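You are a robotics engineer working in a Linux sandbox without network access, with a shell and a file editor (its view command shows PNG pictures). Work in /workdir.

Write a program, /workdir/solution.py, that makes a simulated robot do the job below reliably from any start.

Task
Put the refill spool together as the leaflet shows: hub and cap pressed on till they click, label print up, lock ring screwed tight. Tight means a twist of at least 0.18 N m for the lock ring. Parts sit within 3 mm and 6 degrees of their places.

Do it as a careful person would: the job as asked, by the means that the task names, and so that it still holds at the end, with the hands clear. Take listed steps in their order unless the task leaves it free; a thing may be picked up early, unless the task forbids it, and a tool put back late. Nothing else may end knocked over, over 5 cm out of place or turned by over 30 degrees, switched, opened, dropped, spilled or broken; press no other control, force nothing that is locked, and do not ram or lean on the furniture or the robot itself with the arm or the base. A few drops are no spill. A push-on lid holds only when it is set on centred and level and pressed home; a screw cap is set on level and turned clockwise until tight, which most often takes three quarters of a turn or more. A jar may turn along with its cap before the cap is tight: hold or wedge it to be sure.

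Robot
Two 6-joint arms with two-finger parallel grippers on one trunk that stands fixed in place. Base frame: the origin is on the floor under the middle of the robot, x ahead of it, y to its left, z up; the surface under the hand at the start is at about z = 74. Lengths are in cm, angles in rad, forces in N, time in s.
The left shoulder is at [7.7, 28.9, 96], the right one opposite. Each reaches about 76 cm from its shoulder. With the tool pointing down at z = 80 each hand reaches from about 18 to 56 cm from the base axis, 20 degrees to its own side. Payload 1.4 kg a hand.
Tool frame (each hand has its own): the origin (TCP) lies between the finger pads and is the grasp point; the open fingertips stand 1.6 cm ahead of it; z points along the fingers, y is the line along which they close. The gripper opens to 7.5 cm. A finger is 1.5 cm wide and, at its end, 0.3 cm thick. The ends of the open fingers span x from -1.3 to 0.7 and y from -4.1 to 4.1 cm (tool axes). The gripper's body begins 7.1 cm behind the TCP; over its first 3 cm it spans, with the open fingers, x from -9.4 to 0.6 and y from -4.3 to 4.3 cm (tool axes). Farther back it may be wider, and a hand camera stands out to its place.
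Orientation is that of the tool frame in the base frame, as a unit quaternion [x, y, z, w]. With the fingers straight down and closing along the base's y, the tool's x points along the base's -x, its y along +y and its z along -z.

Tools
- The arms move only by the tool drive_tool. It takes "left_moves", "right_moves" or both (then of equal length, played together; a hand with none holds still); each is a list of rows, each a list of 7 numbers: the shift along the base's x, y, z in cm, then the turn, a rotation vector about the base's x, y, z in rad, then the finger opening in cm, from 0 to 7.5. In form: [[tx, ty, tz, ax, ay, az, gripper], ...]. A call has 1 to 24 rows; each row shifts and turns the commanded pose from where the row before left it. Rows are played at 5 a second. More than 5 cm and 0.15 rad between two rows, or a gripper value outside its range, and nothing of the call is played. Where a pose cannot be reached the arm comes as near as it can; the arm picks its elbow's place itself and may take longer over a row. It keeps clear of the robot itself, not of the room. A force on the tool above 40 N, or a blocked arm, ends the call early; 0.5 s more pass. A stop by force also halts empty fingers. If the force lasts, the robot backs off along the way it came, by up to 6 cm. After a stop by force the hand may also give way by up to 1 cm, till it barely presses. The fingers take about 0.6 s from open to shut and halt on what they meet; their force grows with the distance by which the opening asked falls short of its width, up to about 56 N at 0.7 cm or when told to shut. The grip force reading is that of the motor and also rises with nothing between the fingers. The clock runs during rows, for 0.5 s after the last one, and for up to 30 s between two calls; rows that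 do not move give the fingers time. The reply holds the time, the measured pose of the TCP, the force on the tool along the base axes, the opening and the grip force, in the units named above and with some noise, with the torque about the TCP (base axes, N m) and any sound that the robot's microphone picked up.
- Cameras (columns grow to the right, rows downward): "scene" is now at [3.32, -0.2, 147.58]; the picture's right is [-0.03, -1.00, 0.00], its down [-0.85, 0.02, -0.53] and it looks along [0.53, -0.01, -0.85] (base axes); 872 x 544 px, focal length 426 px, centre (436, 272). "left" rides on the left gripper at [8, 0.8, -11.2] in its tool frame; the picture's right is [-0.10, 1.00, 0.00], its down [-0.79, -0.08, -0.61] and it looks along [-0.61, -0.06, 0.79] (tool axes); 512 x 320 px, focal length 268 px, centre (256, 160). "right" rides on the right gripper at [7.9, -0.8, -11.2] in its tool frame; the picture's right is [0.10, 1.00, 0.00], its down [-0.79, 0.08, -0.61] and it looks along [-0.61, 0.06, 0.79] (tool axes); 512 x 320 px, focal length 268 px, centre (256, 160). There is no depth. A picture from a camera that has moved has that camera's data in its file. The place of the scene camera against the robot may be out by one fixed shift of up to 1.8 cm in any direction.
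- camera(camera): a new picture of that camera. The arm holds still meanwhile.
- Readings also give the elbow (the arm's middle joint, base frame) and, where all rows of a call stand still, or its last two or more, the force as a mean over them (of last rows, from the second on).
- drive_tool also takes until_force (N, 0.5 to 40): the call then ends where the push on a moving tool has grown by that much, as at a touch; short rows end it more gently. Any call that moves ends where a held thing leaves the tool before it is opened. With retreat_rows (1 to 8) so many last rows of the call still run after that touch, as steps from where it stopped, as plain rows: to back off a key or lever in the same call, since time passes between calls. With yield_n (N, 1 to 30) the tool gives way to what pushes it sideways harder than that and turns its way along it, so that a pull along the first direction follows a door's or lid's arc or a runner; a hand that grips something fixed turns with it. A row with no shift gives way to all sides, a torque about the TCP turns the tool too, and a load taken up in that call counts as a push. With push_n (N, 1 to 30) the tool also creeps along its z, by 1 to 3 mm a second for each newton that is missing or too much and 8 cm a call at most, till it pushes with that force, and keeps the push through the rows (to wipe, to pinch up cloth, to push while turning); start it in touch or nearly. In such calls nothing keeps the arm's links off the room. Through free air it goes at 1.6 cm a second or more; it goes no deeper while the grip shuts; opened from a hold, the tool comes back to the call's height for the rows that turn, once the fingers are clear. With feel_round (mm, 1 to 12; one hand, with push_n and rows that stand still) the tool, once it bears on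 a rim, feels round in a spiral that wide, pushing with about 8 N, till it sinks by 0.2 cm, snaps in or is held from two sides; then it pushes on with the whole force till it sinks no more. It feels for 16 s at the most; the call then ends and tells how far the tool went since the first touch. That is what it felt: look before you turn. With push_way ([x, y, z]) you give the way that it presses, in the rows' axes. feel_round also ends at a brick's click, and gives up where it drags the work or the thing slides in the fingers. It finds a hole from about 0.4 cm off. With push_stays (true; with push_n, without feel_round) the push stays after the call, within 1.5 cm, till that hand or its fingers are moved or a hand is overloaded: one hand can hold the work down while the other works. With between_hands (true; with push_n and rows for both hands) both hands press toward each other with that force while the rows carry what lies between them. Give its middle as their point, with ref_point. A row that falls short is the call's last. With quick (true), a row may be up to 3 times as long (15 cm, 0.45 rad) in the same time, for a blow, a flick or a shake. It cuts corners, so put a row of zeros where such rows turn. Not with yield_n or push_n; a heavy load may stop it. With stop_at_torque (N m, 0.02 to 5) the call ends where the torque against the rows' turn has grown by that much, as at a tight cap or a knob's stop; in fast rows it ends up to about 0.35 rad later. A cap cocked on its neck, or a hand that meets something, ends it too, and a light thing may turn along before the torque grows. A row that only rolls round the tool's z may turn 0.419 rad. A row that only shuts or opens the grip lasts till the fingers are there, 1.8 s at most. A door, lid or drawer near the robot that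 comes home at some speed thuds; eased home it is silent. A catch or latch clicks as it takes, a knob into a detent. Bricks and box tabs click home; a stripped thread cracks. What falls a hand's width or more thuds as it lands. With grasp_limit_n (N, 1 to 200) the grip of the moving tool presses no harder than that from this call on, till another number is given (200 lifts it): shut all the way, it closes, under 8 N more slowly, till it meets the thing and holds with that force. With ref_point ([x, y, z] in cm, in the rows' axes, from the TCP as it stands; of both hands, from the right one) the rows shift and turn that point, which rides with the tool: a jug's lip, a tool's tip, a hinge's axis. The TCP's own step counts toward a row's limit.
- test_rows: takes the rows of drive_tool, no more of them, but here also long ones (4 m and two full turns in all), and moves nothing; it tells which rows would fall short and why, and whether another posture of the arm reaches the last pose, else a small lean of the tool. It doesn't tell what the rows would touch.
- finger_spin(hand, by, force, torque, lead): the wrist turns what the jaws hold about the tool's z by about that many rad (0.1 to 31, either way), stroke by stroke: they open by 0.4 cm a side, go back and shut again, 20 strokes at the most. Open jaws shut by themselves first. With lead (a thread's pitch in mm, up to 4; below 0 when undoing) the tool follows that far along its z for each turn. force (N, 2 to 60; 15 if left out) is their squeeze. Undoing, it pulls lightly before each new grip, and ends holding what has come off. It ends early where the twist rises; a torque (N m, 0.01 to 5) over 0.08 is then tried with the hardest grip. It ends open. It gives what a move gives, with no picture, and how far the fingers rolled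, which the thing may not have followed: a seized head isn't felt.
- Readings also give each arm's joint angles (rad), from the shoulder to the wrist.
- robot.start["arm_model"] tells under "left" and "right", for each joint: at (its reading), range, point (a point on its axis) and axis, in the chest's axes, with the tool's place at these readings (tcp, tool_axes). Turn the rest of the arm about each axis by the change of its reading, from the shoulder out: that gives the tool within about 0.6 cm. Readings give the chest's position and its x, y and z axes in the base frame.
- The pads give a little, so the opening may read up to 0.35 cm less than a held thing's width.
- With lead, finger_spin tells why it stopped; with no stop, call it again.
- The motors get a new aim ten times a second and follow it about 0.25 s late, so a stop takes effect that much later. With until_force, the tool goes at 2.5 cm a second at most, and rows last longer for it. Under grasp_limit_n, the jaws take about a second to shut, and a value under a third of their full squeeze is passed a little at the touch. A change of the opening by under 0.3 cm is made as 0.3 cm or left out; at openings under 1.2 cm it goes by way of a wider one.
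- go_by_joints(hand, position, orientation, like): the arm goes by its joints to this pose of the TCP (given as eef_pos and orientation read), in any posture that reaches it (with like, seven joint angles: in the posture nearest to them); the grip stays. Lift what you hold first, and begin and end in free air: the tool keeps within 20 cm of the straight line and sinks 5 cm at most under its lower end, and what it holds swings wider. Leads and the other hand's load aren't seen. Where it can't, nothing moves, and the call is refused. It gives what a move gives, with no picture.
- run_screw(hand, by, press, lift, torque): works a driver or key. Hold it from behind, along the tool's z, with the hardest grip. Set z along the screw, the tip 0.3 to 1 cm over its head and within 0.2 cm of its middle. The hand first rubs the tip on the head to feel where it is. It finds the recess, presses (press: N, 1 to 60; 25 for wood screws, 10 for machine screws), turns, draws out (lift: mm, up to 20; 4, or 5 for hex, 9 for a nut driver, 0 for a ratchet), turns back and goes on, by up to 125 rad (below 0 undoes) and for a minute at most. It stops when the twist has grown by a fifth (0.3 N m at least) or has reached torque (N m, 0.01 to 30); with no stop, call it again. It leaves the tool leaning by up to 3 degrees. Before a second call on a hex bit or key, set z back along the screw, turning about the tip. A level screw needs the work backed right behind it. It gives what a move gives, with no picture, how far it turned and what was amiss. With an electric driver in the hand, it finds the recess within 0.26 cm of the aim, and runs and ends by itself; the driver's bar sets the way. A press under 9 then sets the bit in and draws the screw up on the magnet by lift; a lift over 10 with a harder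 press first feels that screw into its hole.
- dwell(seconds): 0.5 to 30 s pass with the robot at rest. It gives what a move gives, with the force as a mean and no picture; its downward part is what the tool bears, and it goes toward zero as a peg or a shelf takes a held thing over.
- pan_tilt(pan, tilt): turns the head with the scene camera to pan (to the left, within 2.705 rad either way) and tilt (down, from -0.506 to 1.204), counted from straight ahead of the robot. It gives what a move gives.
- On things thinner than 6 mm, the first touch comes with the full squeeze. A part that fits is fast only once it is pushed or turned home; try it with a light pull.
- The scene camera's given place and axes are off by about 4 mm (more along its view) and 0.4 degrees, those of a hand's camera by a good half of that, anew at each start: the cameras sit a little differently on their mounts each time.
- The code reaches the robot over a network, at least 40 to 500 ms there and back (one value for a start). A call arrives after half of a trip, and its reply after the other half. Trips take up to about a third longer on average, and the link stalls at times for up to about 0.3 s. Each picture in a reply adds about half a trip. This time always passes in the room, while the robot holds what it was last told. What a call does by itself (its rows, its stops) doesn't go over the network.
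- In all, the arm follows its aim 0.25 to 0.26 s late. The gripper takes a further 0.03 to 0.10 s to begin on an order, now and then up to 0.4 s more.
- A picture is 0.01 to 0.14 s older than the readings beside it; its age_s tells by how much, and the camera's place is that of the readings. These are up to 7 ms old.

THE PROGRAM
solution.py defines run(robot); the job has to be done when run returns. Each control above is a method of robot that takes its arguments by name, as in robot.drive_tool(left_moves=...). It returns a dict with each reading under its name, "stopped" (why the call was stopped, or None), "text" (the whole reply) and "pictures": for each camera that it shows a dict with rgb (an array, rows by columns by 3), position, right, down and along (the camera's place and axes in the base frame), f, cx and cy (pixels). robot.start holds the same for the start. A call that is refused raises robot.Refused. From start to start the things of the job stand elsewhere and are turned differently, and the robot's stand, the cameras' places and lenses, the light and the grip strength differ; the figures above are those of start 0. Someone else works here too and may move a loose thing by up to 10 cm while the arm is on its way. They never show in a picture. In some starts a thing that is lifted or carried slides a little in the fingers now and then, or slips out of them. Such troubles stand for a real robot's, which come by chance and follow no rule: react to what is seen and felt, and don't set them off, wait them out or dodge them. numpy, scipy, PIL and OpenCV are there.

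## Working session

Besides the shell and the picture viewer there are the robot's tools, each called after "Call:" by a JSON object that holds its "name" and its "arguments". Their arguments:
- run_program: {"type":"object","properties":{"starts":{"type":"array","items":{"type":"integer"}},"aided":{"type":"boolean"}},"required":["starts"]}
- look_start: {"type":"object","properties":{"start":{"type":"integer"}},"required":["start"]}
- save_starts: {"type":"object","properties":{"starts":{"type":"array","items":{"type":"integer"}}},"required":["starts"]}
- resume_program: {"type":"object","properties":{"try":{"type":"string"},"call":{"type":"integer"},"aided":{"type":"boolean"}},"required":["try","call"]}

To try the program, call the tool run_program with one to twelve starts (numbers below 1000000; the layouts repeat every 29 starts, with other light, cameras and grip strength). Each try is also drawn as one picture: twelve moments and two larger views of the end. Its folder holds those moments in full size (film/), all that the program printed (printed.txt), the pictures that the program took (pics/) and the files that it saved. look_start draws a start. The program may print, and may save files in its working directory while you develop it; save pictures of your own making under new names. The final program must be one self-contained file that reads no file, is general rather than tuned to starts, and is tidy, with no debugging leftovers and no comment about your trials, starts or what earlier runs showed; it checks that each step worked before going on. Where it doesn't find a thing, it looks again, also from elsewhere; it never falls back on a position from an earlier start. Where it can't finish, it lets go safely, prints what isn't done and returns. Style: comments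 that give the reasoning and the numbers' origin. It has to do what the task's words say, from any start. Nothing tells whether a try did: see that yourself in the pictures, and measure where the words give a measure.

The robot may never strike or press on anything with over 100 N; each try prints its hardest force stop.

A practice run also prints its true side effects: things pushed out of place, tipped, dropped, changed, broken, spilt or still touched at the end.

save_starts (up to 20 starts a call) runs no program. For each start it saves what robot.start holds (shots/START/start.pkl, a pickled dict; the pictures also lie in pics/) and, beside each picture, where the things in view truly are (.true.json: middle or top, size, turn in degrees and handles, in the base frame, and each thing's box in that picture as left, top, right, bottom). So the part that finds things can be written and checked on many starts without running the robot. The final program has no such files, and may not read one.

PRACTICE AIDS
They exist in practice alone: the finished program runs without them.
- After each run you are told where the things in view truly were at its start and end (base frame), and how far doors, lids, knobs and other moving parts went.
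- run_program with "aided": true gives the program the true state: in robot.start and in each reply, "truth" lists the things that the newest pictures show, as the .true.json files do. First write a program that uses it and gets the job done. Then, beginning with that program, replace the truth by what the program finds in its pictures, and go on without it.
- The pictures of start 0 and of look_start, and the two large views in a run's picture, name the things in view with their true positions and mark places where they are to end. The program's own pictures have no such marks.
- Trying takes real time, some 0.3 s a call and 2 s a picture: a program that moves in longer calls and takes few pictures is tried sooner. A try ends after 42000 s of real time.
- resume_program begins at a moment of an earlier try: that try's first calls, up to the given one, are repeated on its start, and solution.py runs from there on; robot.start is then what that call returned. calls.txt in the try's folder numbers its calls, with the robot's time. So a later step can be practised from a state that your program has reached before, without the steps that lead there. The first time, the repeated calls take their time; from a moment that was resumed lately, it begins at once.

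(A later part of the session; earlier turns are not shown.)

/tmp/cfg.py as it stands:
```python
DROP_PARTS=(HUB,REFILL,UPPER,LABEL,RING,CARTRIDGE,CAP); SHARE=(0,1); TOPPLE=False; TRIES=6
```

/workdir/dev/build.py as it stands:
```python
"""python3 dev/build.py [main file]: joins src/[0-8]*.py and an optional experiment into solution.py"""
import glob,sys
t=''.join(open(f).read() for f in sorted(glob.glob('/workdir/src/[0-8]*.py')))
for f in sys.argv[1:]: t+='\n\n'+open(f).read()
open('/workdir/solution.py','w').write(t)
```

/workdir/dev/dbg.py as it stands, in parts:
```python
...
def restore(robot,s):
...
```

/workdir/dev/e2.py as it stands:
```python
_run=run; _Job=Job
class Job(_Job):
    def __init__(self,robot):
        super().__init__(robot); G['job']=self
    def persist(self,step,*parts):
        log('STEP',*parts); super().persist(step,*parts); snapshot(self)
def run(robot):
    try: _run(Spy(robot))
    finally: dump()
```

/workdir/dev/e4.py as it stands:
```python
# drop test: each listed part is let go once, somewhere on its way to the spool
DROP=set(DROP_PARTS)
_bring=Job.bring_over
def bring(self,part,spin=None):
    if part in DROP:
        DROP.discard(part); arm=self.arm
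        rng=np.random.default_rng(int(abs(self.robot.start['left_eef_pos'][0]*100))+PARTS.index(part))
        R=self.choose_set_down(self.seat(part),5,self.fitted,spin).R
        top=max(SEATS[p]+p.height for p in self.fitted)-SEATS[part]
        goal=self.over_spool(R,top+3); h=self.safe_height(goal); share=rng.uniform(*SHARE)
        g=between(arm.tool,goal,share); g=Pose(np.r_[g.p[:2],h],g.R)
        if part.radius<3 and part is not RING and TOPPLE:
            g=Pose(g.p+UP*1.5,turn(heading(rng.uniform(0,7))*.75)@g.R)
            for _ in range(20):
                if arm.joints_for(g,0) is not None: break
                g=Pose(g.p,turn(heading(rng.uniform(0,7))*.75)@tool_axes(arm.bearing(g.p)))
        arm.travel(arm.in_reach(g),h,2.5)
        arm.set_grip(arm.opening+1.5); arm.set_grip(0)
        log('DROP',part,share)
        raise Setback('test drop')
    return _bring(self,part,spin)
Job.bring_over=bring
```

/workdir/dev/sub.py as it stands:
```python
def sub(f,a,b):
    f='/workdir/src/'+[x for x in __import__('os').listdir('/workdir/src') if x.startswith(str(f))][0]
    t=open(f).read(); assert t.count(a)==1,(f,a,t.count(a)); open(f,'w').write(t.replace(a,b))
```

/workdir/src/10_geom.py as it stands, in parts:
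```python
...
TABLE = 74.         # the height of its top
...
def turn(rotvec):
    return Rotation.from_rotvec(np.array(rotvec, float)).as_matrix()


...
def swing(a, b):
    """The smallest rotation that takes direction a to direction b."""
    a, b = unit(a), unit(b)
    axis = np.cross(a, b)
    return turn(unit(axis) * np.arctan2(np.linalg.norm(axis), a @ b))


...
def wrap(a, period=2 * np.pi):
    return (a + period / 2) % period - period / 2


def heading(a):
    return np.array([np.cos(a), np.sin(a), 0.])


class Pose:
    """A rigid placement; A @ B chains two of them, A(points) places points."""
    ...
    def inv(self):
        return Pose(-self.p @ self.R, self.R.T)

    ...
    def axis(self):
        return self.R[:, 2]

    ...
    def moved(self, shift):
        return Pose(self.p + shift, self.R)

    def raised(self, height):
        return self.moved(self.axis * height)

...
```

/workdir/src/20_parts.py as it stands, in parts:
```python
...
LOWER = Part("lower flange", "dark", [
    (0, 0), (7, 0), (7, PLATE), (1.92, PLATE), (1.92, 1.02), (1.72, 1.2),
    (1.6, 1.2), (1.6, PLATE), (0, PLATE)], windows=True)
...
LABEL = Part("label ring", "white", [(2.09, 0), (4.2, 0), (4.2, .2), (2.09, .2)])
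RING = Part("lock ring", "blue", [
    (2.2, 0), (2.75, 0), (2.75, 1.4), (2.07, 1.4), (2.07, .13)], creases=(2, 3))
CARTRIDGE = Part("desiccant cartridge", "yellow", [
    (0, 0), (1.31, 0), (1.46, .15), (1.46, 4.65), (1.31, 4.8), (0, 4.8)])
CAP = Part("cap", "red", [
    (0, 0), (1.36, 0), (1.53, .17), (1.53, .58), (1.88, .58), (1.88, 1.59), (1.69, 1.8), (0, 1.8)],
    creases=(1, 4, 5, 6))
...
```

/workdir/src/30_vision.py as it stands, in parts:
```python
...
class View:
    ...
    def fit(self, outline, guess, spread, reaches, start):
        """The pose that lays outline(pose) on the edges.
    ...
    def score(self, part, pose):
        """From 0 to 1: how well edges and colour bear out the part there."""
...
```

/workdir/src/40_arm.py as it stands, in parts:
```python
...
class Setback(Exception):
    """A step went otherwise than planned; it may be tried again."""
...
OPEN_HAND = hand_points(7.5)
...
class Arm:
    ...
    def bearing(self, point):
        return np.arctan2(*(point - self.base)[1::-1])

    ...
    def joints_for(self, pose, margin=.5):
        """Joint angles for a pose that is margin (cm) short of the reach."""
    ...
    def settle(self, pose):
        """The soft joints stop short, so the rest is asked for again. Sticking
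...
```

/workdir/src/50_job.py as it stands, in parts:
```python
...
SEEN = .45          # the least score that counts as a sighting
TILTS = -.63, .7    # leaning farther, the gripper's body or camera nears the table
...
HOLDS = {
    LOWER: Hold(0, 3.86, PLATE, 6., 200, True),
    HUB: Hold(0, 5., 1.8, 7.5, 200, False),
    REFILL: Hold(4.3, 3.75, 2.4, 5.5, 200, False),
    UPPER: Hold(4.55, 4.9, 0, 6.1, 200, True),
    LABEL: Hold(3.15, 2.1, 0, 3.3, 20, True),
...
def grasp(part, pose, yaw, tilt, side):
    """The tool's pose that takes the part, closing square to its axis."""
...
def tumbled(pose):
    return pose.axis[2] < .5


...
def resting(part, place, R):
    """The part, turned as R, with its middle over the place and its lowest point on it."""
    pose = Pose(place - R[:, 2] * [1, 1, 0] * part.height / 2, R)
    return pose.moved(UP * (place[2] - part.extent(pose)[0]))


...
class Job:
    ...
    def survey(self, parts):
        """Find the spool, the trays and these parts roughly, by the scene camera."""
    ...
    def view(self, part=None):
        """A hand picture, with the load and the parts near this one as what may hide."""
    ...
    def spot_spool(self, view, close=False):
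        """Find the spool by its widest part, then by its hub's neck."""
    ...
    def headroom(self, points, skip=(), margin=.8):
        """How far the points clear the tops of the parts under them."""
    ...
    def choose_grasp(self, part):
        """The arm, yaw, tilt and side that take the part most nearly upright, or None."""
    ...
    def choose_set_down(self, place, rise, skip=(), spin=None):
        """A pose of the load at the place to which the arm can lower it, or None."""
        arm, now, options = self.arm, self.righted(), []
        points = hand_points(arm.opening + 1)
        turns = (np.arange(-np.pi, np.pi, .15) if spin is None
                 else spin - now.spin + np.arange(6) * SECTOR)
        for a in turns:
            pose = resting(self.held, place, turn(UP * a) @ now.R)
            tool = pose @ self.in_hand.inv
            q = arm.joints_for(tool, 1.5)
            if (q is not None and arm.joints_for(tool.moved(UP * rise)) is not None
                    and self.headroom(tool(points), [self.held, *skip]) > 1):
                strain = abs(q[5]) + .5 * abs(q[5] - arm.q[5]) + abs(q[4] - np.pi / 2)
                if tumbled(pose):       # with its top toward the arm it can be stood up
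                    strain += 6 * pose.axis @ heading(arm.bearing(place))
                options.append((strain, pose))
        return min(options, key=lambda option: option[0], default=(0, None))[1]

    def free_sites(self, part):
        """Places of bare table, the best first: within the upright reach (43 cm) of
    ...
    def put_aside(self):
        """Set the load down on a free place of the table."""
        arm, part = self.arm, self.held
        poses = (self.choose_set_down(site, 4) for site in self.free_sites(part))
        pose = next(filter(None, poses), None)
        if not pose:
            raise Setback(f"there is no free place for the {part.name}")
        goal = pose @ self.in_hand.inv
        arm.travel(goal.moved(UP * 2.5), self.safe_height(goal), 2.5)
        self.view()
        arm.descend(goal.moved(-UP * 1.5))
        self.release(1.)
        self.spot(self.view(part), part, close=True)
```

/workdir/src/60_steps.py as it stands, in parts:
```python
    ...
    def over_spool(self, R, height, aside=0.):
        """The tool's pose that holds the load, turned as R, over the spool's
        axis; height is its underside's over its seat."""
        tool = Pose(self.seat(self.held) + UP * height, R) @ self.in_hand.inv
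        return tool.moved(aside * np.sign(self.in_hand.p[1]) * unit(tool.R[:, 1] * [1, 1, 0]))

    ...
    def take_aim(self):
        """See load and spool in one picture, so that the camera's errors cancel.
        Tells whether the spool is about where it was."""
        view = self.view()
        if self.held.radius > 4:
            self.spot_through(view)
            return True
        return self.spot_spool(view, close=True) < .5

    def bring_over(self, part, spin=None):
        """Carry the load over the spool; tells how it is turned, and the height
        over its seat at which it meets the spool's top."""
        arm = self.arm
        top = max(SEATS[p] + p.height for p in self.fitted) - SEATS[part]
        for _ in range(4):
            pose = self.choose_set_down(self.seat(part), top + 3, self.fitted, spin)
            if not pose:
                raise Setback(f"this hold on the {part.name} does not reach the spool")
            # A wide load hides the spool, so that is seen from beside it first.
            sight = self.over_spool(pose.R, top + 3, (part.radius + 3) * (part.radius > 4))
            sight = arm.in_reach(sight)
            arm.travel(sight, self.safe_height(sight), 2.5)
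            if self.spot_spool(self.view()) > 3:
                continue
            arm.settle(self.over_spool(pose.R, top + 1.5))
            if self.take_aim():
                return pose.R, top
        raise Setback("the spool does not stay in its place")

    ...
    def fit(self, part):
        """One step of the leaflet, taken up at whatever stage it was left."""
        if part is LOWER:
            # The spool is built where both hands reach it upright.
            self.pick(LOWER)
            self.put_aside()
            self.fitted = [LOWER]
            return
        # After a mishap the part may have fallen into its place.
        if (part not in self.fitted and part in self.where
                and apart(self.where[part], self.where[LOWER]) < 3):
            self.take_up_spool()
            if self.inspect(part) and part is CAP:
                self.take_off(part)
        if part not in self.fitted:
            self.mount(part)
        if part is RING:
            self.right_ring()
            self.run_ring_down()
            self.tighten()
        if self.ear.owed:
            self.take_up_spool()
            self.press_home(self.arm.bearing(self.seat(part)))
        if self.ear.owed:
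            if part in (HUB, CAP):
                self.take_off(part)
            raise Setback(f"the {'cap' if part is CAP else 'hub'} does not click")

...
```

```bash
cd /workdir && python3 - <<'EOF'
exec(open('dev/sub.py').read())
sub(60,'''            if self.spot_spool(self.view()) > 3:
                continue
            arm.settle(self.over_spool(pose.R, top + 1.5))
''','''            view = self.view()
            if self.spot_spool(view) > 3:
                continue
            # The label lies loose till the ring is on, so a mishap may have unseated it.
            if part is RING and view.score(LABEL, self.where[LABEL]) < SEEN:
                self.fitted.remove(LABEL)
                raise Setback("the label ring is no longer on its place")
            arm.settle(self.over_spool(pose.R, top + 1.5))
''')
sub(60,'''        # After a mishap the part may have fallen into its place.
''','''        if part is RING and LABEL not in self.fitted:
            self.strayed.add(LABEL)
            self.survey([LABEL])
            self.fit(LABEL)
        # After a mishap the part may have fallen into its place.
''')
sub(50,'''                if tumbled(pose):       # with its top toward the arm it can be stood up
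                    strain += 6 * pose.axis @ heading(arm.bearing(place))
                options.append((strain, pose))
        return min(options, key=lambda option: option[0], default=(0, None))[1]
''','''                if tumbled(pose):       # with its top toward the arm it is easiest to stand up
                    strain += 3 * pose.axis @ heading(arm.bearing(place))
                options.append((strain + 20 * self.awkward(pose), pose))
        return min(options, key=lambda option: option[0], default=(0, None))[1]

    def awkward(self, pose):
        """Whether the load, laid down so, leaves no room for the hand to lean toward
        its top and stand it up, should it roll 1.5 cm toward the trunk."""
        if not tumbled(pose):
            return False
        yaw = np.arctan2(-pose.axis[1], -pose.axis[0])
        tool = grasp(self.held, pose.moved([-1.5, 0, 0]), yaw, TILTS[1], 0)
        return (abs(wrap(yaw - self.arm.bearing(pose.p))) > 1.5 or self.arm.joints_for(tool) is None
                or self.headroom(tool(OPEN_HAND), [self.held], 3.) < .5)
''')
sub(50,'''        poses = (self.choose_set_down(site, 4) for site in self.free_sites(part))
        pose = next(filter(None, poses), None)
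        if not pose:
            raise Setback(f"there is no free place for the {part.name}")
''','''        poses = filter(None, (self.choose_set_down(site, 4) for site in self.free_sites(part)))
        pose = next(poses, None)
        if not pose:
            raise Setback(f"there is no free place for the {part.name}")
        if self.awkward(pose):
            pose = next((other for other in poses if not self.awkward(other)), pose)
''')
EOF
cat > dev/aside.py <<'EOF'
"""offline: where would a lying load be set down, and what grasp follows"""
exec(open('/workdir/dev/lib.py').read()); exec(open('/workdir/dev/dbg.py').read())
def log(*a): pass
for run in sys.argv[1:]:
  snap=sorted(glob.glob(f'runs/{run}/snap*.pkl'),key=lambda s:int(s.split('snap')[1][:-4]))[6]
  class Rb:
    start=pickle.load(open(snap,'rb'))['start']; Refused=ValueError
  for side in (0,1):
   for part,slant in ((CARTRIDGE,-1.25),(CARTRIDGE,1.43),(CAP,-2.45)):
    job=restore(Rb(),snap); job.arm=arm=job.arms[side]; job.table.free[:]=1
    pose=Pose([45,20*(1-2*side),75.5],turn([0,-np.pi/2,0]) if slant>-2 else turn([np.pi,0,0]))
    if slant>0: pose=Pose(pose.p,turn([0,np.pi/2,0]))
    tilt=slant+np.pi/2 if -2<slant<0 else slant-np.pi/2 if slant>0 else .7
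    tool=grasp(part,pose,0,tilt,0); job.held=part; job.in_hand=tool.inv@pose; arm.opening=HOLDS[part].width; job.where[part]=pose
    t=time.time()
    poses = filter(None, (job.choose_set_down(site, 4) for site in job.free_sites(part)))
    p=next(poses,None); a0=job.awkward(p)
    if a0: p=next((o for o in poses if not job.awkward(o)),p)
    a=job.awkward(p); dt=time.time()-t
    job.held=None; job.where[part]=resting(part,np.r_[p.raised(part.height/2).p[:2],TABLE],swing(p.axis,p.axis*[1,1,0])@p.R); w=job.choose_grasp(part)
    print(run,side,part.name[:5],round(slant,2),'spool',job.where[LOWER].p[:2].round(),'site',p.p[:2].round(),p.axis.round(1),a0,a,f'{dt:.1f}s',w and (w[0].side,*np.round(w[1:3],2)))
EOF
python3 dev/aside.py 041_start58 041_start65 041_start62 041_start69 041_start60
```

```text
041_start58 0 desic -1.25 spool [36. -2.] site [47. 11.] [-0.9  0.4  0. ] False False 0.1s ('left', np.float64(-0.45), np.float64(0.7))
041_start58 0 desic 1.43 spool [36. -2.] site [45. 10.] [-0.1  1.  -0. ] False False 0.1s ('left', np.float64(-1.49), np.float64(0.7))
041_start58 0 cap -2.45 spool [36. -2.] site [34. 15.] [-0.6 -0.8 -0.2] True False 0.2s ('left', np.float64(0.97), np.float64(0.56))
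041_start58 1 desic -1.25 spool [36. -2.] site [ 34. -19.] [-0.6 -0.8  0. ] False False 0.1s ('right', np.float64(0.89), np.float64(0.7))
041_start58 1 desic 1.43 spool [36. -2.] site [ 34. -19.] [-0.2 -1.  -0. ] False False 0.1s ('right', np.float64(1.41), np.float64(0.7))
041_start58 1 cap -2.45 spool [36. -2.] site [ 34. -22.] [-0.6  0.8 -0.2] False False 0.1s ('right', np.float64(-0.93), np.float64(0.7))
041_start65 0 desic -1.25 spool [34. 11.] site [51. 20.] [-1.   0.3  0. ] False False 0.1s ('left', np.float64(-0.23), np.float64(0.7))
041_start65 0 desic 1.43 spool [34. 11.] site [49. 18.] [-0.2  1.  -0. ] False False 0.1s ('left', np.float64(-1.28), np.float64(0.7))
041_start65 0 cap -2.45 spool [34. 11.] site [46. 22.] [-0.2  0.9 -0.2] True False 0.2s ('left', np.float64(-1.46), np.float64(0.7))
041_start65 1 desic -1.25 spool [34. 11.] site [ 35. -40.] [-0.6  0.8  0. ] False False 0.1s ('right', np.float64(-0.86), np.float64(0.7))
041_start65 1 desic 1.43 spool [34. 11.] site [ 34. -40.] [-0.2  1.  -0. ] False False 0.1s ('right', np.float64(-1.38), np.float64(0.7))
041_start65 1 cap -2.45 spool [34. 11.] site [ 34. -39.] [-0.6  0.8 -0.2] False False 0.1s ('right', np.float64(-0.83), np.float64(0.7))
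041_start62 0 desic -1.25 spool [34. 41.] site [35. -4.] [-0.6  0.8  0. ] False False 0.1s ('left', np.float64(-0.9), np.float64(0.7))
041_start62 0 desic 1.43 spool [34. 41.] site [32. -5.] [ 0.5  0.9 -0. ] False False 0.1s ('left', np.float64(-2.2), np.float64(0.7))
041_start62 0 cap -2.45 spool [34. 41.] site [32. -3.] [ 0.6  0.8 -0.2] False False 0.1s ('left', np.float64(-2.17), np.float64(0.7))
041_start62 1 desic -1.25 spool [34. 41.] site [34. -1.] [-0.6 -0.8  0. ] False False 0.1s ('left', np.float64(-2.34), np.float64(-0.56))
041_start62 1 desic 1.43 spool [34. 41.] site [32. -0.] [ 0.2 -1.  -0. ] False False 0.1s ('left', np.float64(-1.37), np.float64(-0.14))
041_start62 1 cap -2.45 spool [34. 41.] site [33. -2.] [ 0.4 -0.9 -0.2] False False 0.1s ('left', np.float64(-1.14), np.float64(-0.14))
041_start69 0 desic -1.25 spool [34.  8.] site [46. 12.] [0.1 1.  0. ] False False 0.1s ('left', np.float64(-1.67), np.float64(0.7))
041_start69 0 desic 1.43 spool [34.  8.] site [46. 12.] [ 0.1  1.  -0. ] False False 0.1s ('left', np.float64(-1.67), np.float64(0.7))
041_start69 0 cap -2.45 spool [34.  8.] site [34. 30.] [-0.6 -0.8 -0.2] True False 0.3s ('left', np.float64(0.99), np.float64(0.7))
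041_start69 1 desic -1.25 spool [34.  8.] site [46. -8.] [-0.9 -0.4  0. ] False False 0.1s ('right', np.float64(0.51), np.float64(0.7))
041_start69 1 desic 1.43 spool [34.  8.] site [44. -7.] [ 0.1 -1.  -0. ] False False 0.1s ('right', np.float64(1.56), np.float64(0.7))
041_start69 1 cap -2.45 spool [34.  8.] site [ 33. -13.] [-0.2 -0.9 -0.2] True False 0.2s ('right', np.float64(1.32), np.float64(0.7))
041_start60 0 desic -1.25 spool [34.  2.] site [35. 21.] [-0.6  0.8  0. ] False False 0.1s ('left', np.float64(-0.76), np.float64(0.7))
041_start60 0 desic 1.43 spool [34.  2.] site [34. 20.] [-0.4  0.9 -0. ] False False 0.1s ('left', np.float64(-1.28), np.float64(0.7))
041_start60 0 cap -2.45 spool [34.  2.] site [34. 22.] [-0.6  0.8 -0.2] False False 0.1s ('left', np.float64(-0.98), np.float64(0.7))
041_start60 1 desic -1.25 spool [34.  2.] site [ 34. -29.] [-0.6 -0.8  0. ] False False 0.1s ('right', np.float64(0.85), np.float64(0.7))
041_start60 1 desic 1.43 spool [34.  2.] site [ 35. -32.] [-0.6  0.8 -0. ] False False 0.1s ('left', np.float64(-0.89), np.float64(0.7))
041_start60 1 cap -2.45 spool [34.  2.] site [ 34. -30.] [-0.6 -0.8 -0.2] False False 0.1s ('right', np.float64(0.81), np.float64(0.7))
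```

```bash
cd /workdir && echo "DROP_PARTS=(LABEL,RING,CARTRIDGE,CAP); SHARE=(.2,1); TOPPLE=True; TRIES=8" > /tmp/cfg.py; python3 dev/build.py dev/dbg.py dev/e2.py /tmp/cfg.py dev/e4.py && python3 -c "import solution"
```

```text
(no output)
```

Call:
{"name": "run_program", "arguments": {"starts": [58,62,65,66,70,71,72,73,74,75,76,77], "aided": true}}

```text
start 58: the program ran to its end; ended at 2119 s after 1421 calls; force stops 0; side effects: none; picture: runs/042_start58/film.png
truly, at the start (base frame, cm): lower flange middle [49.5, 4.4, 74.6], turned -85.0 degrees; filament refill middle [55.0, 38.2, 76.2], turned -91.0 degrees; upper flange middle [56.2, -20.4, 76.4], turned -94.0 degrees; label ring middle [45.3, -31.7, 76.3], turned -94.0 degrees; desiccant cartridge middle [54.4, 22.0, 76.8], turned 5.0 degrees; refill hub middle [44.0, 32.1, 77.2], turned 135.0 degrees; lock ring middle [43.4, -22.7, 75.1], turned 89.0 degrees; hub cap middle [53.2, -30.6, 75.3], turned 91.0 degrees; refill tray middle [51.9, 33.7, 74.6], turned -91.0 degrees; flange tray middle [51.9, -25.0, 75.1], turned -94.0 degrees
truly, at the end (base frame, cm): lower flange middle [33.4, 2.5, 74.6], turned -153.0 degrees; filament refill middle [33.3, 2.6, 76.2], turned -143.0 degrees; upper flange middle [33.4, 2.6, 78.4], turned -33.0 degrees; label ring middle [33.4, 2.6, 78.7], turned 35.0 degrees; refill hub middle [33.4, 2.5, 77.2], turned 83.0 degrees; lock ring middle [33.4, 2.5, 79.5], turned -118.0 degrees; hub cap middle [33.4, 2.5, 80.3], turned -53.0 degrees; refill tray middle [51.7, 33.4, 74.6], turned -91.0 degrees; near end flap middle [40.0, 78.5, 74.1], turned to 150.0 degrees (shut 0.0, open 170.0); flange tray middle [52.1, -25.1,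 75.1], turned -94.0 degrees
truly, parts that move: near end flap turns from 0 (shut) to 170 (open) degrees: 150 at the start, 150 to 150 on the way, 150 at the end
Trying again: the refill does not slide on.
Trying again: test drop.
Trying again: test drop.
Trying again: the lock ring cannot be taken where it lies.
Trying again: the lock ring cannot be taken where it lies.
Trying again: the lock ring cannot be taken where it lies.
Trying again: the lock ring cannot be taken where it lies.
Trying again: there is no good hold on the lock ring.
Trying again: test drop.
Trying again: test drop.
The spool is put together.

start 62: the program ran to its end; ended at 1346 s after 932 calls; force stops 1, the hardest at 40 N; side effects: none; picture: runs/042_start62/film.png
truly, at the start (base frame, cm): lower flange middle [50.5, 4.2, 74.6], turned -170.0 degrees; filament refill middle [55.9, 36.7, 76.2], turned -93.0 degrees; upper flange middle [56.7, -29.4, 76.4], turned -97.0 degrees; label ring middle [45.0, -40.0, 76.3], turned -97.0 degrees; desiccant cartridge middle [53.0, 27.1, 76.8], turned 39.0 degrees; refill hub middle [43.3, 30.9, 77.2], turned 178.0 degrees; lock ring middle [40.2, -10.5, 74.7], turned 23.0 degrees; hub cap middle [63.3, -11.7, 74.9], turned 162.0 degrees; refill tray middle [52.7, 32.4, 74.6], turned -93.0 degrees; flange tray middle [52.1, -33.6, 75.1], turned -97.0 degrees
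truly, at the end (base frame, cm): lower flange middle [34.4, 4.3, 74.6], turned 161.0 degrees; filament refill middle [34.4, 4.4, 76.2], turned -128.0 degrees; upper flange middle [34.4, 4.3, 78.4], turned -21.0 degrees; label ring middle [34.4, 4.3, 78.7], turned -113.0 degrees; refill hub middle [34.5, 4.3, 77.2], turned 119.0 degrees; lock ring middle [34.5, 4.3, 79.5], turned 172.0 degrees; hub cap middle [34.5, 4.3, 80.3], turned 157.0 degrees; near end flap middle [40.0, 73.5, 74.1], turned to 150.0 degrees (shut 0.0, open 170.0); flange tray middle [52.1, -33.6, 75.1], turned -97.0 degrees; refill tray middle [52.7, 32.4, 74.6], turned -93.0 degrees
truly, parts that move: near end flap turns from 0 (shut) to 170 (open) degrees: 150 at the start, 150 to 150 on the way, 150 at the end
Trying again: test drop.
Trying again: test drop.
Trying again: the lock ring is not in sight.
Trying again: test drop.
Trying again: test drop.
The spool is put together.

start 65: the program ran to its end; ended at 1794 s after 1147 calls; force stops 0; side effects: none; picture: runs/042_start65/film.png
truly, at the start (base frame, cm): lower flange middle [45.8, 11.7, 74.6], turned -74.0 degrees; filament refill middle [51.2, 50.6, 76.2], turned -98.0 degrees; upper flange middle [53.6, -8.2, 76.4], turned -86.0 degrees; label ring middle [44.3, -20.9, 76.3], turned -86.0 degrees; desiccant cartridge middle [53.4, 30.0, 76.4], turned 41.0 degrees; refill hub middle [29.4, 35.7, 76.8], turned 6.0 degrees; lock ring middle [41.9, -4.4, 75.1], turned 153.0 degrees; hub cap middle [49.5, -30.9, 74.9], turned 3.0 degrees; flange tray middle [50.0, -13.3, 75.1], turned -86.0 degrees; refill tray middle [52.9, 46.1, 74.6], turned -88.0 degrees
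truly, at the end (base frame, cm): lower flange middle [31.3, 9.6, 74.6], turned -89.0 degrees; filament refill middle [31.4, 9.7, 76.2], turned 179.0 degrees; upper flange middle [31.3, 9.7, 78.4], turned -27.0 degrees; label ring middle [31.2, 9.7, 78.7], turned 7.0 degrees; refill hub middle [31.3, 9.6, 77.2], turned -46.0 degrees; lock ring middle [31.3, 9.6, 79.5], turned 105.0 degrees; hub cap middle [31.3, 9.6, 80.3], turned -6.0 degrees; refill tray middle [52.9, 46.1, 74.6], turned -89.0 degrees
truly, parts that move: near end flap turns from 0 (shut) to 170 (open) degrees: 150 at the start, 150 to 150 on the way, 150 at the end
Trying again: the left arm was stopped: stopped in row 2 (left hand): the held thing left the tool; the commanded pose is now the measured one.
Trying again: test drop.
Trying again: test drop.
Trying again: test drop.
Trying again: there is no good hold on the desiccant cartridge.
Trying again: the desiccant cartridge has not come to sit on its place.
Trying again: test drop.
The spool is put together.

start 66: the program ran to its end; ended at 1221 s after 779 calls; force stops 0; side effects: rs dryer is still touched; picture: runs/042_start66/film.png
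truly, at the start (base frame, cm): lower flange middle [45.8, 0.8, 74.6], turned 23.0 degrees; filament refill middle [52.5, 39.9, 76.2], turned -85.0 degrees; upper flange middle [54.6, -22.1, 76.4], turned -89.0 degrees; label ring middle [44.6, -34.3, 76.3], turned -89.0 degrees; desiccant cartridge middle [60.0, 24.3, 76.8], turned 176.0 degrees; refill hub middle [42.5, 29.4, 77.2], turned -130.0 degrees; lock ring middle [42.5, -21.1, 75.1], turned -89.0 degrees; hub cap middle [61.4, -32.5, 75.4], turned -83.0 degrees; flange tray middle [50.6, -27.0, 75.1], turned -89.0 degrees; refill tray middle [49.9, 35.2, 74.6], turned -85.0 degrees
truly, at the end (base frame, cm): lower flange middle [25.2, -2.7, 74.6], turned 39.0 degrees; filament refill middle [25.3, -2.7, 76.2], turned -165.0 degrees; upper flange middle [25.1, -2.8, 78.4], turned -89.0 degrees; label ring middle [25.2, -2.8, 78.7], turned -66.0 degrees; desiccant cartridge middle [17.7, -2.8, 81.0], turned 39.0 degrees; refill hub middle [25.2, -2.7, 77.2], turned 165.0 degrees; lock ring middle [25.2, -2.7, 79.5], turned -31.0 degrees; hub cap middle [25.2, -2.7, 80.3], turned -55.0 degrees; refill tray middle [49.9, 35.2, 74.6], turned -85.0 degrees; near end flap middle [40.0, 78.5, 74.1], turned to 150.0 degrees (shut 0.0, open 170.0); flange tray middle [50.6, -27.0, 75.1], turned -89.0 degrees
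truly, parts that move: near end flap turns from 0 (shut) to 170 (open) degrees: 150 at the start, 150 to 150 on the way, 150 at the end
Trying again: test drop.
Trying again: test drop.
Trying again: test drop.
Trying again: the right arm was stopped: stopped in row 4 (right hand): the held thing left the tool; the commanded pose is now the measured one.
The spool is put together.

start 70: the program ran to its end; ended at 1697 s after 934 calls; force stops 0; side effects: none; picture: runs/042_start70/film.png
truly, at the start (base frame, cm): lower flange middle [47.3, 1.0, 74.6], turned -176.0 degrees; filament refill middle [56.4, 32.6, 76.2], turned -90.0 degrees; upper flange middle [53.7, -24.0, 76.4], turned -78.0 degrees; label ring middle [46.3, -37.9, 76.3], turned -78.0 degrees; desiccant cartridge middle [60.9, 17.3, 76.8], turned -5.0 degrees; refill hub middle [45.1, 23.3, 77.2], turned -57.0 degrees; lock ring middle [42.5, -29.7, 75.1], turned -16.0 degrees; hub cap middle [58.0, -43.7, 74.9], turned 42.0 degrees; flange tray middle [50.8, -29.5, 75.1], turned -78.0 degrees; near end flap middle [40.0, 68.5, 74.1], turned to 150.0 degrees (shut 0.0, open 170.0); refill tray middle [53.4, 28.1, 74.6], turned -90.0 degrees
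truly, at the end (base frame, cm): lower flange middle [33.3, -5.7, 74.6], turned -120.0 degrees; filament refill middle [33.4, -5.8, 76.2], turned -128.0 degrees; upper flange middle [33.4, -5.7, 78.4], turned -65.0 degrees; label ring middle [33.3, -5.8, 78.7], turned -45.0 degrees; desiccant cartridge middle [33.3, -5.8, 76.8], turned 75.0 degrees; refill hub middle [33.3, -5.7, 77.2], turned -125.0 degrees; lock ring middle [33.3, -5.7, 79.5], turned 86.0 degrees; hub cap middle [40.3, -12.9, 74.9], turned 126.0 degrees; near end flap middle [40.0, 68.5, 74.1], turned to 150.0 degrees (shut 0.0, open 170.0); flange tray middle [50.8, -29.5, 75.1], turned -78.0 degrees; refill tray middle [53.4, 28.1, 74.6], turned -90.0 degrees
truly, parts that move: near end flap turns from 0 (shut) to 170 (open) degrees: 150 at the start, 150 to 150 on the way, 150 at the end
Trying again: test drop.
Trying again: test drop.
Trying again: test drop.
Trying again: test drop.
Trying again: the cap cannot be taken where it lies.
Trying again: the cap cannot be taken where it lies.
Trying again: the cap cannot be taken where it lies.
Trying again: the cap cannot be taken where it lies.
Trying again: the cap cannot be taken where it lies.
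Trying again: the cap cannot be taken where it lies.
Not done: cap; the cap cannot be taken where it lies.

start 71: the program ran to its end; ended at 1135 s after 832 calls; force stops 0; side effects: none; picture: runs/042_start71/film.png
truly, at the start (base frame, cm): lower flange middle [54.9, 14.0, 74.6], turned -96.0 degrees; filament refill middle [57.4, 44.4, 76.2], turned -9.0 degrees; upper flange middle [61.0, -20.7, 76.4], turned -90.0 degrees; label ring middle [50.8, -32.7, 76.3], turned -90.0 degrees; desiccant cartridge middle [57.0, 28.0, 76.8], turned -134.0 degrees; refill hub middle [48.3, 31.8, 77.2], turned -96.0 degrees; lock ring middle [33.9, -12.0, 74.7], turned 139.0 degrees; hub cap middle [67.2, -36.8, 75.3], turned -101.0 degrees; refill tray middle [56.0, 38.4, 74.6], turned -96.0 degrees; near end flap middle [45.0, 78.5, 74.1], turned to 150.0 degrees (shut 0.0, open 170.0); flange tray middle [57.0, -25.5, 75.1], turned -90.0 degrees
truly, at the end (base frame, cm): lower flange middle [34.2, 3.1, 74.6], turned -121.0 degrees; filament refill middle [34.2, 3.1, 76.2], turned 10.0 degrees; upper flange middle [34.2, 3.0, 78.4], turned -4.0 degrees; label ring middle [34.2, 3.0, 78.7], turned -8.0 degrees; refill hub middle [34.2, 3.1, 77.2], turned -149.0 degrees; lock ring middle [34.2, 3.1, 79.5], turned 170.0 degrees; hub cap middle [34.2, 3.1, 80.3], turned -15.0 degrees; near end flap middle [45.0, 78.5, 74.1], turned to 150.0 degrees (shut 0.0, open 170.0); refill tray middle [56.0, 38.4, 74.6], turned -96.0 degrees
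truly, parts that move: near end flap turns from 0 (shut) to 170 (open) degrees: 150 at the start, 150 to 150 on the way, 150 at the end
Trying again: test drop.
Trying again: test drop.
Trying again: test drop.
Trying again: the fingers missed the cap.
Trying again: test drop.
The spool is put together.

start 72: the program ran to its end; ended at 1406 s after 911 calls; force stops 0; side effects: none; picture: runs/042_start72/film.png
truly, at the start (base frame, cm): lower flange middle [52.2, 12.0, 74.6], turned 164.0 degrees; filament refill middle [53.5, 47.1, 76.2], turned -90.0 degrees; upper flange middle [55.9, -15.3, 76.4], turned -92.0 degrees; label ring middle [45.3, -27.0, 76.3], turned -92.0 degrees; desiccant cartridge middle [54.8, 36.8, 76.8], turned 45.0 degrees; refill hub middle [43.5, 35.2, 77.2], turned -90.0 degrees; lock ring middle [42.7, -18.6, 75.1], turned 36.0 degrees; hub cap middle [59.2, -26.5, 75.3], turned 31.0 degrees; flange tray middle [51.7, -20.0, 75.1], turned -92.0 degrees; refill tray middle [50.5, 42.7, 74.6], turned -90.0 degrees
truly, at the end (base frame, cm): lower flange middle [34.9, 5.8, 74.6], turned -173.0 degrees; filament refill middle [34.7, 5.8, 76.2], turned -128.0 degrees; upper flange middle [34.9, 5.8, 78.4], turned 4.0 degrees; label ring middle [34.9, 5.8, 78.7], turned -131.0 degrees; refill hub middle [34.9, 5.8, 77.2], turned 171.0 degrees; lock ring middle [34.9, 5.8, 79.5], turned 73.0 degrees; hub cap middle [34.9, 5.8, 80.3], turned 91.0 degrees; refill tray middle [50.5, 42.7, 74.6], turned -90.0 degrees
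truly, parts that move: near end flap turns from 0 (shut) to 170 (open) degrees: 150 at the start, 150 to 150 on the way, 150 at the end
Trying again: the hub has slipped out of the fingers.
Trying again: test drop.
Trying again: the right arm was stopped: stopped in row 8 (right hand): the held thing left the tool; the commanded pose is now the measured one.
Trying again: test drop.
Trying again: test drop.
Trying again: the fingers were stopped above the cap.
Trying again: test drop.
The spool is put together.

start 73: the program ran to its end; ended at 1614 s after 1066 calls; force stops 0; side effects: rs dryer on the floor; picture: runs/042_start73/film.png
truly, at the start (base frame, cm): lower flange middle [47.1, 1.7, 74.6], turned 178.0 degrees; filament refill middle [57.0, 43.2, 76.2], turned -74.0 degrees; upper flange middle [56.0, -20.7, 76.4], turned -90.0 degrees; label ring middle [45.8, -32.7, 76.3], turned -90.0 degrees; desiccant cartridge middle [51.5, 31.1, 76.8], turned 139.0 degrees; refill hub middle [34.6, 23.7, 76.8], turned -72.0 degrees; lock ring middle [30.1, -16.0, 74.7], turned 46.0 degrees; hub cap middle [66.9, -37.0, 74.9], turned -41.0 degrees; flange tray middle [52.0, -25.5, 75.1], turned -90.0 degrees; refill tray middle [52.6, 37.4, 74.6], turned -92.0 degrees
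truly, at the end (base frame, cm): lower flange middle [33.5, -1.0, 74.6], turned -129.0 degrees; filament refill middle [33.6, -1.1, 76.2], turned -105.0 degrees; upper flange middle [33.5, -0.9, 78.4], turned -10.0 degrees; label ring middle [33.5, -0.9, 78.7], turned -180.0 degrees; desiccant cartridge middle [-9.4, 146.9, 1.5], turned -100.0 degrees; refill hub middle [33.5, -1.0, 77.2], turned -116.0 degrees; lock ring middle [33.5, -1.0, 79.5], turned 34.0 degrees; hub cap middle [66.9, -37.0, 74.9], turned -41.0 degrees; refill tray middle [52.6, 37.4, 74.6], turned -92.0 degrees; near end flap middle [40.0, 78.5, 74.1], turned to 150.0 degrees (shut 0.0, open 170.0); flange tray middle [52.1, -25.6, 75.1], turned -90.0 degrees
truly, parts that move: near end flap turns from 0 (shut) to 170 (open) degrees: 150 at the start, 150 to 150 on the way, 150 at the end; left side flap turns from 0 (shut) to 170 (open) degrees: 150 at the start, 150 to 150 on the way, 150 at the end
Trying again: test drop.
Trying again: the right arm was stopped: stopped in row 11 (right hand): the held thing left the tool; the commanded pose is now the measured one.
Trying again: test drop.
Trying again: test drop.
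Trying again: the desiccant cartridge is nowhere to be seen.
Trying again: the desiccant cartridge is nowhere to be seen.
Trying again: the desiccant cartridge is nowhere to be seen.
Trying again: the desiccant cartridge is nowhere to be seen.
Trying again: the desiccant cartridge is nowhere to be seen.
Trying again: the desiccant cartridge is nowhere to be seen.
Not done: desiccant cartridge, cap; the desiccant cartridge is nowhere to be seen.

start 74: the program ran to its end; ended at 1463 s after 845 calls; force stops 0; side effects: none; picture: runs/042_start74/film.png
truly, at the start (base frame, cm): lower flange middle [47.9, 15.5, 74.6], turned -60.0 degrees; filament refill middle [55.7, 46.9, 76.2], turned -88.0 degrees; upper flange middle [57.4, -12.4, 76.4], turned -92.0 degrees; label ring middle [46.8, -24.1, 76.3], turned -92.0 degrees; refill hub middle [33.5, 35.9, 76.8], turned 15.0 degrees; lock ring middle [29.3, -3.9, 74.7], turned -44.0 degrees; hub cap middle [59.6, 0.1, 74.9], turned -165.0 degrees; flange tray middle [53.2, -17.1, 75.1], turned -92.0 degrees; refill tray middle [52.9, 42.3, 74.6], turned -88.0 degrees
truly, at the end (base frame, cm): lower flange middle [33.7, 11.1, 74.6], turned -77.0 degrees; filament refill middle [33.7, 11.0, 76.2], turned -91.0 degrees; upper flange middle [33.7, 11.2, 78.4], turned -17.0 degrees; label ring middle [33.7, 11.2, 78.7], turned -147.0 degrees; refill hub middle [33.7, 11.1, 77.2], turned -29.0 degrees; lock ring middle [33.7, 11.1, 79.5], turned 46.0 degrees; hub cap middle [33.7, 11.1, 80.3], turned 11.0 degrees; refill tray middle [52.9, 42.3, 74.6], turned -88.0 degrees
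Trying again: test drop.
Trying again: test drop.
Trying again: test drop.
Trying again: the desiccant cartridge is not in sight.
Trying again: test drop.
The spool is put together.

start 75: the program ran to its end; ended at 1420 s after 834 calls; force stops 0; side effects: none; picture: runs/042_start75/film.png
truly, at the start (base frame, cm): lower flange middle [51.5, 8.0, 74.6], turned 8.0 degrees; filament refill middle [59.9, 40.6, 76.2], turned 31.0 degrees; upper flange middle [59.3, -21.9, 76.4], turned -91.0 degrees; label ring middle [48.9, -33.7, 76.3], turned -91.0 degrees; desiccant cartridge middle [56.9, 26.5, 76.8], turned -19.0 degrees; refill hub middle [46.3, 30.1, 77.2], turned 126.0 degrees; lock ring middle [38.0, -7.8, 74.7], turned -64.0 degrees; hub cap middle [64.2, -38.1, 75.3], turned -179.0 degrees; flange tray middle [55.2, -26.6, 75.1], turned -91.0 degrees; refill tray middle [55.3, 34.1, 74.6], turned -89.0 degrees
truly, at the end (base frame, cm): lower flange middle [33.2, 7.0, 74.6], turned -88.0 degrees; filament refill middle [33.2, 7.1, 76.2], turned 69.0 degrees; upper flange middle [33.2, 7.0, 78.4], turned -87.0 degrees; label ring middle [33.2, 6.9, 78.7], turned -111.0 degrees; desiccant cartridge middle [45.5, 19.1, 75.4], turned 90.0 degrees; refill hub middle [33.2, 7.0, 77.2], turned 81.0 degrees; lock ring middle [33.2, 7.0, 79.5], turned -115.0 degrees; hub cap middle [64.2, -38.1, 75.3], turned -179.0 degrees; near end flap middle [45.0, 78.5, 74.1], turned to 150.0 degrees (shut 0.0, open 170.0); refill tray middle [55.3, 34.1, 74.6], turned -89.0 degrees; flange tray middle [55.2, -26.6, 75.1], turned -91.0 degrees
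truly, parts that move: near end flap turns from 0 (shut) to 170 (open) degrees: 150 at the start, 150 to 150 on the way, 150 at the end
Trying again: the right arm was stopped: stopped in row 12 (right hand): the held thing left the tool; the commanded pose is now the measured one.
Trying again: test drop.
Trying again: test drop.
Trying again: the lock ring cannot be taken where it lies.
Trying again: the desiccant cartridge is not in sight.
Trying again: the desiccant cartridge is not in sight.
Trying again: the desiccant cartridge is not in sight.
Trying again: test drop.
Trying again: the desiccant cartridge is not in sight.
Trying again: the desiccant cartridge is not in sight.
Trying again: the desiccant cartridge is not in sight.
Not done: desiccant cartridge, cap; the desiccant cartridge is not in sight.

start 76: the program ran to its end; ended at 1667 s after 958 calls; force stops 0; side effects: none; picture: runs/042_start76/film.png
truly, at the start (base frame, cm): lower flange middle [52.5, 11.8, 74.6], turned -55.0 degrees; filament refill middle [54.4, 50.8, 76.2], turned -87.0 degrees; upper flange middle [55.3, -16.0, 76.4], turned -107.0 degrees; label ring middle [42.1, -24.5, 76.3], turned -107.0 degrees; desiccant cartridge middle [58.2, 41.8, 76.8], turned -166.0 degrees; refill hub middle [25.7, 34.7, 76.8], turned 40.0 degrees; lock ring middle [44.2, -11.3, 75.1], turned -107.0 degrees; hub cap middle [51.3, -30.4, 75.3], turned 35.0 degrees; refill tray middle [51.7, 46.1, 74.6], turned -87.0 degrees; flange tray middle [50.1, -19.4, 75.1], turned -107.0 degrees; refill spool leaflet middle [77.6, 16.7, 87.3], turned -90.0 degrees
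truly, at the end (base frame, cm): lower flange middle [34.4, 5.7, 74.6], turned -129.0 degrees; filament refill middle [34.4, 5.6, 76.2], turned -106.0 degrees; upper flange middle [34.3, 5.7, 78.4], turned -15.0 degrees; label ring middle [34.3, 5.7, 78.7], turned -93.0 degrees; refill hub middle [34.4, 5.7, 77.2], turned 60.0 degrees; lock ring middle [34.4, 5.7, 79.5], turned 29.0 degrees; hub cap middle [34.4, 5.7, 80.3], turned -26.0 degrees; refill tray middle [51.7, 46.1, 74.6], turned -87.0 degrees
truly, parts that move: near end flap turns from 0 (shut) to 170 (open) degrees: 150 at the start, 150 to 150 on the way, 150 at the end
Trying again: test drop.
Trying again: the label ring has slipped out of the fingers.
Trying again: the fingers missed the label ring.
Trying again: test drop.
Trying again: test drop.
Trying again: test drop.
The spool is put together.

start 77: the program ran to its end; ended at 1744 s after 994 calls; force stops 0; side effects: none; picture: runs/042_start77/film.png
truly, at the start (base frame, cm): lower flange middle [53.0, 2.0, 74.6], turned -49.0 degrees; filament refill middle [55.7, 34.4, 76.2], turned 2.0 degrees; upper flange middle [54.4, -23.8, 76.4], turned -103.0 degrees; label ring middle [41.8, -33.3, 76.3], turned -103.0 degrees; desiccant cartridge middle [57.1, 22.7, 76.8], turned -85.0 degrees; refill hub middle [41.8, 31.7, 77.2], turned 165.0 degrees; lock ring middle [41.0, -23.2, 75.1], turned 88.0 degrees; hub cap middle [57.6, -38.9, 75.3], turned 172.0 degrees; flange tray middle [49.4, -27.6, 75.1], turned -103.0 degrees; refill tray middle [50.4, 30.7, 74.6], turned -85.0 degrees
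truly, at the end (base frame, cm): lower flange middle [34.3, -0.7, 74.6], turned -71.0 degrees; filament refill middle [34.3, -0.9, 76.2], turned -27.0 degrees; upper flange middle [34.3, -0.7, 78.4], turned -71.0 degrees; label ring middle [34.3, -0.7, 78.7], turned -35.0 degrees; desiccant cartridge middle [36.7, 8.4, 75.5], turned -73.0 degrees; refill hub middle [34.3, -0.7, 77.2], turned 107.0 degrees; lock ring middle [34.3, -0.7, 79.5], turned 146.0 degrees; hub cap middle [57.6, -38.9, 75.3], turned 172.0 degrees; near end flap middle [40.0, 73.5, 74.1], turned to 150.0 degrees (shut 0.0, open 170.0); refill tray middle [50.4, 30.7, 74.6], turned -85.0 degrees; flange tray middle [49.4, -27.6, 75.1], turned -103.0 degrees
truly, parts that move: near end flap turns from 0 (shut) to 170 (open) degrees: 150 at the start, 150 to 150 on the way, 150 at the end
Trying again: test drop.
Trying again: test drop.
Trying again: there is no good hold on the lock ring.
Trying again: test drop.
Trying again: the desiccant cartridge cannot be taken where it lies.
Trying again: the desiccant cartridge cannot be taken where it lies.
Trying again: the desiccant cartridge cannot be taken where it lies.
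Trying again: the desiccant cartridge cannot be taken where it lies.
Trying again: the desiccant cartridge cannot be taken where it lies.
Trying again: the desiccant cartridge cannot be taken where it lies.
Not done: desiccant cartridge, cap; the desiccant cartridge cannot be taken where it lies.
```

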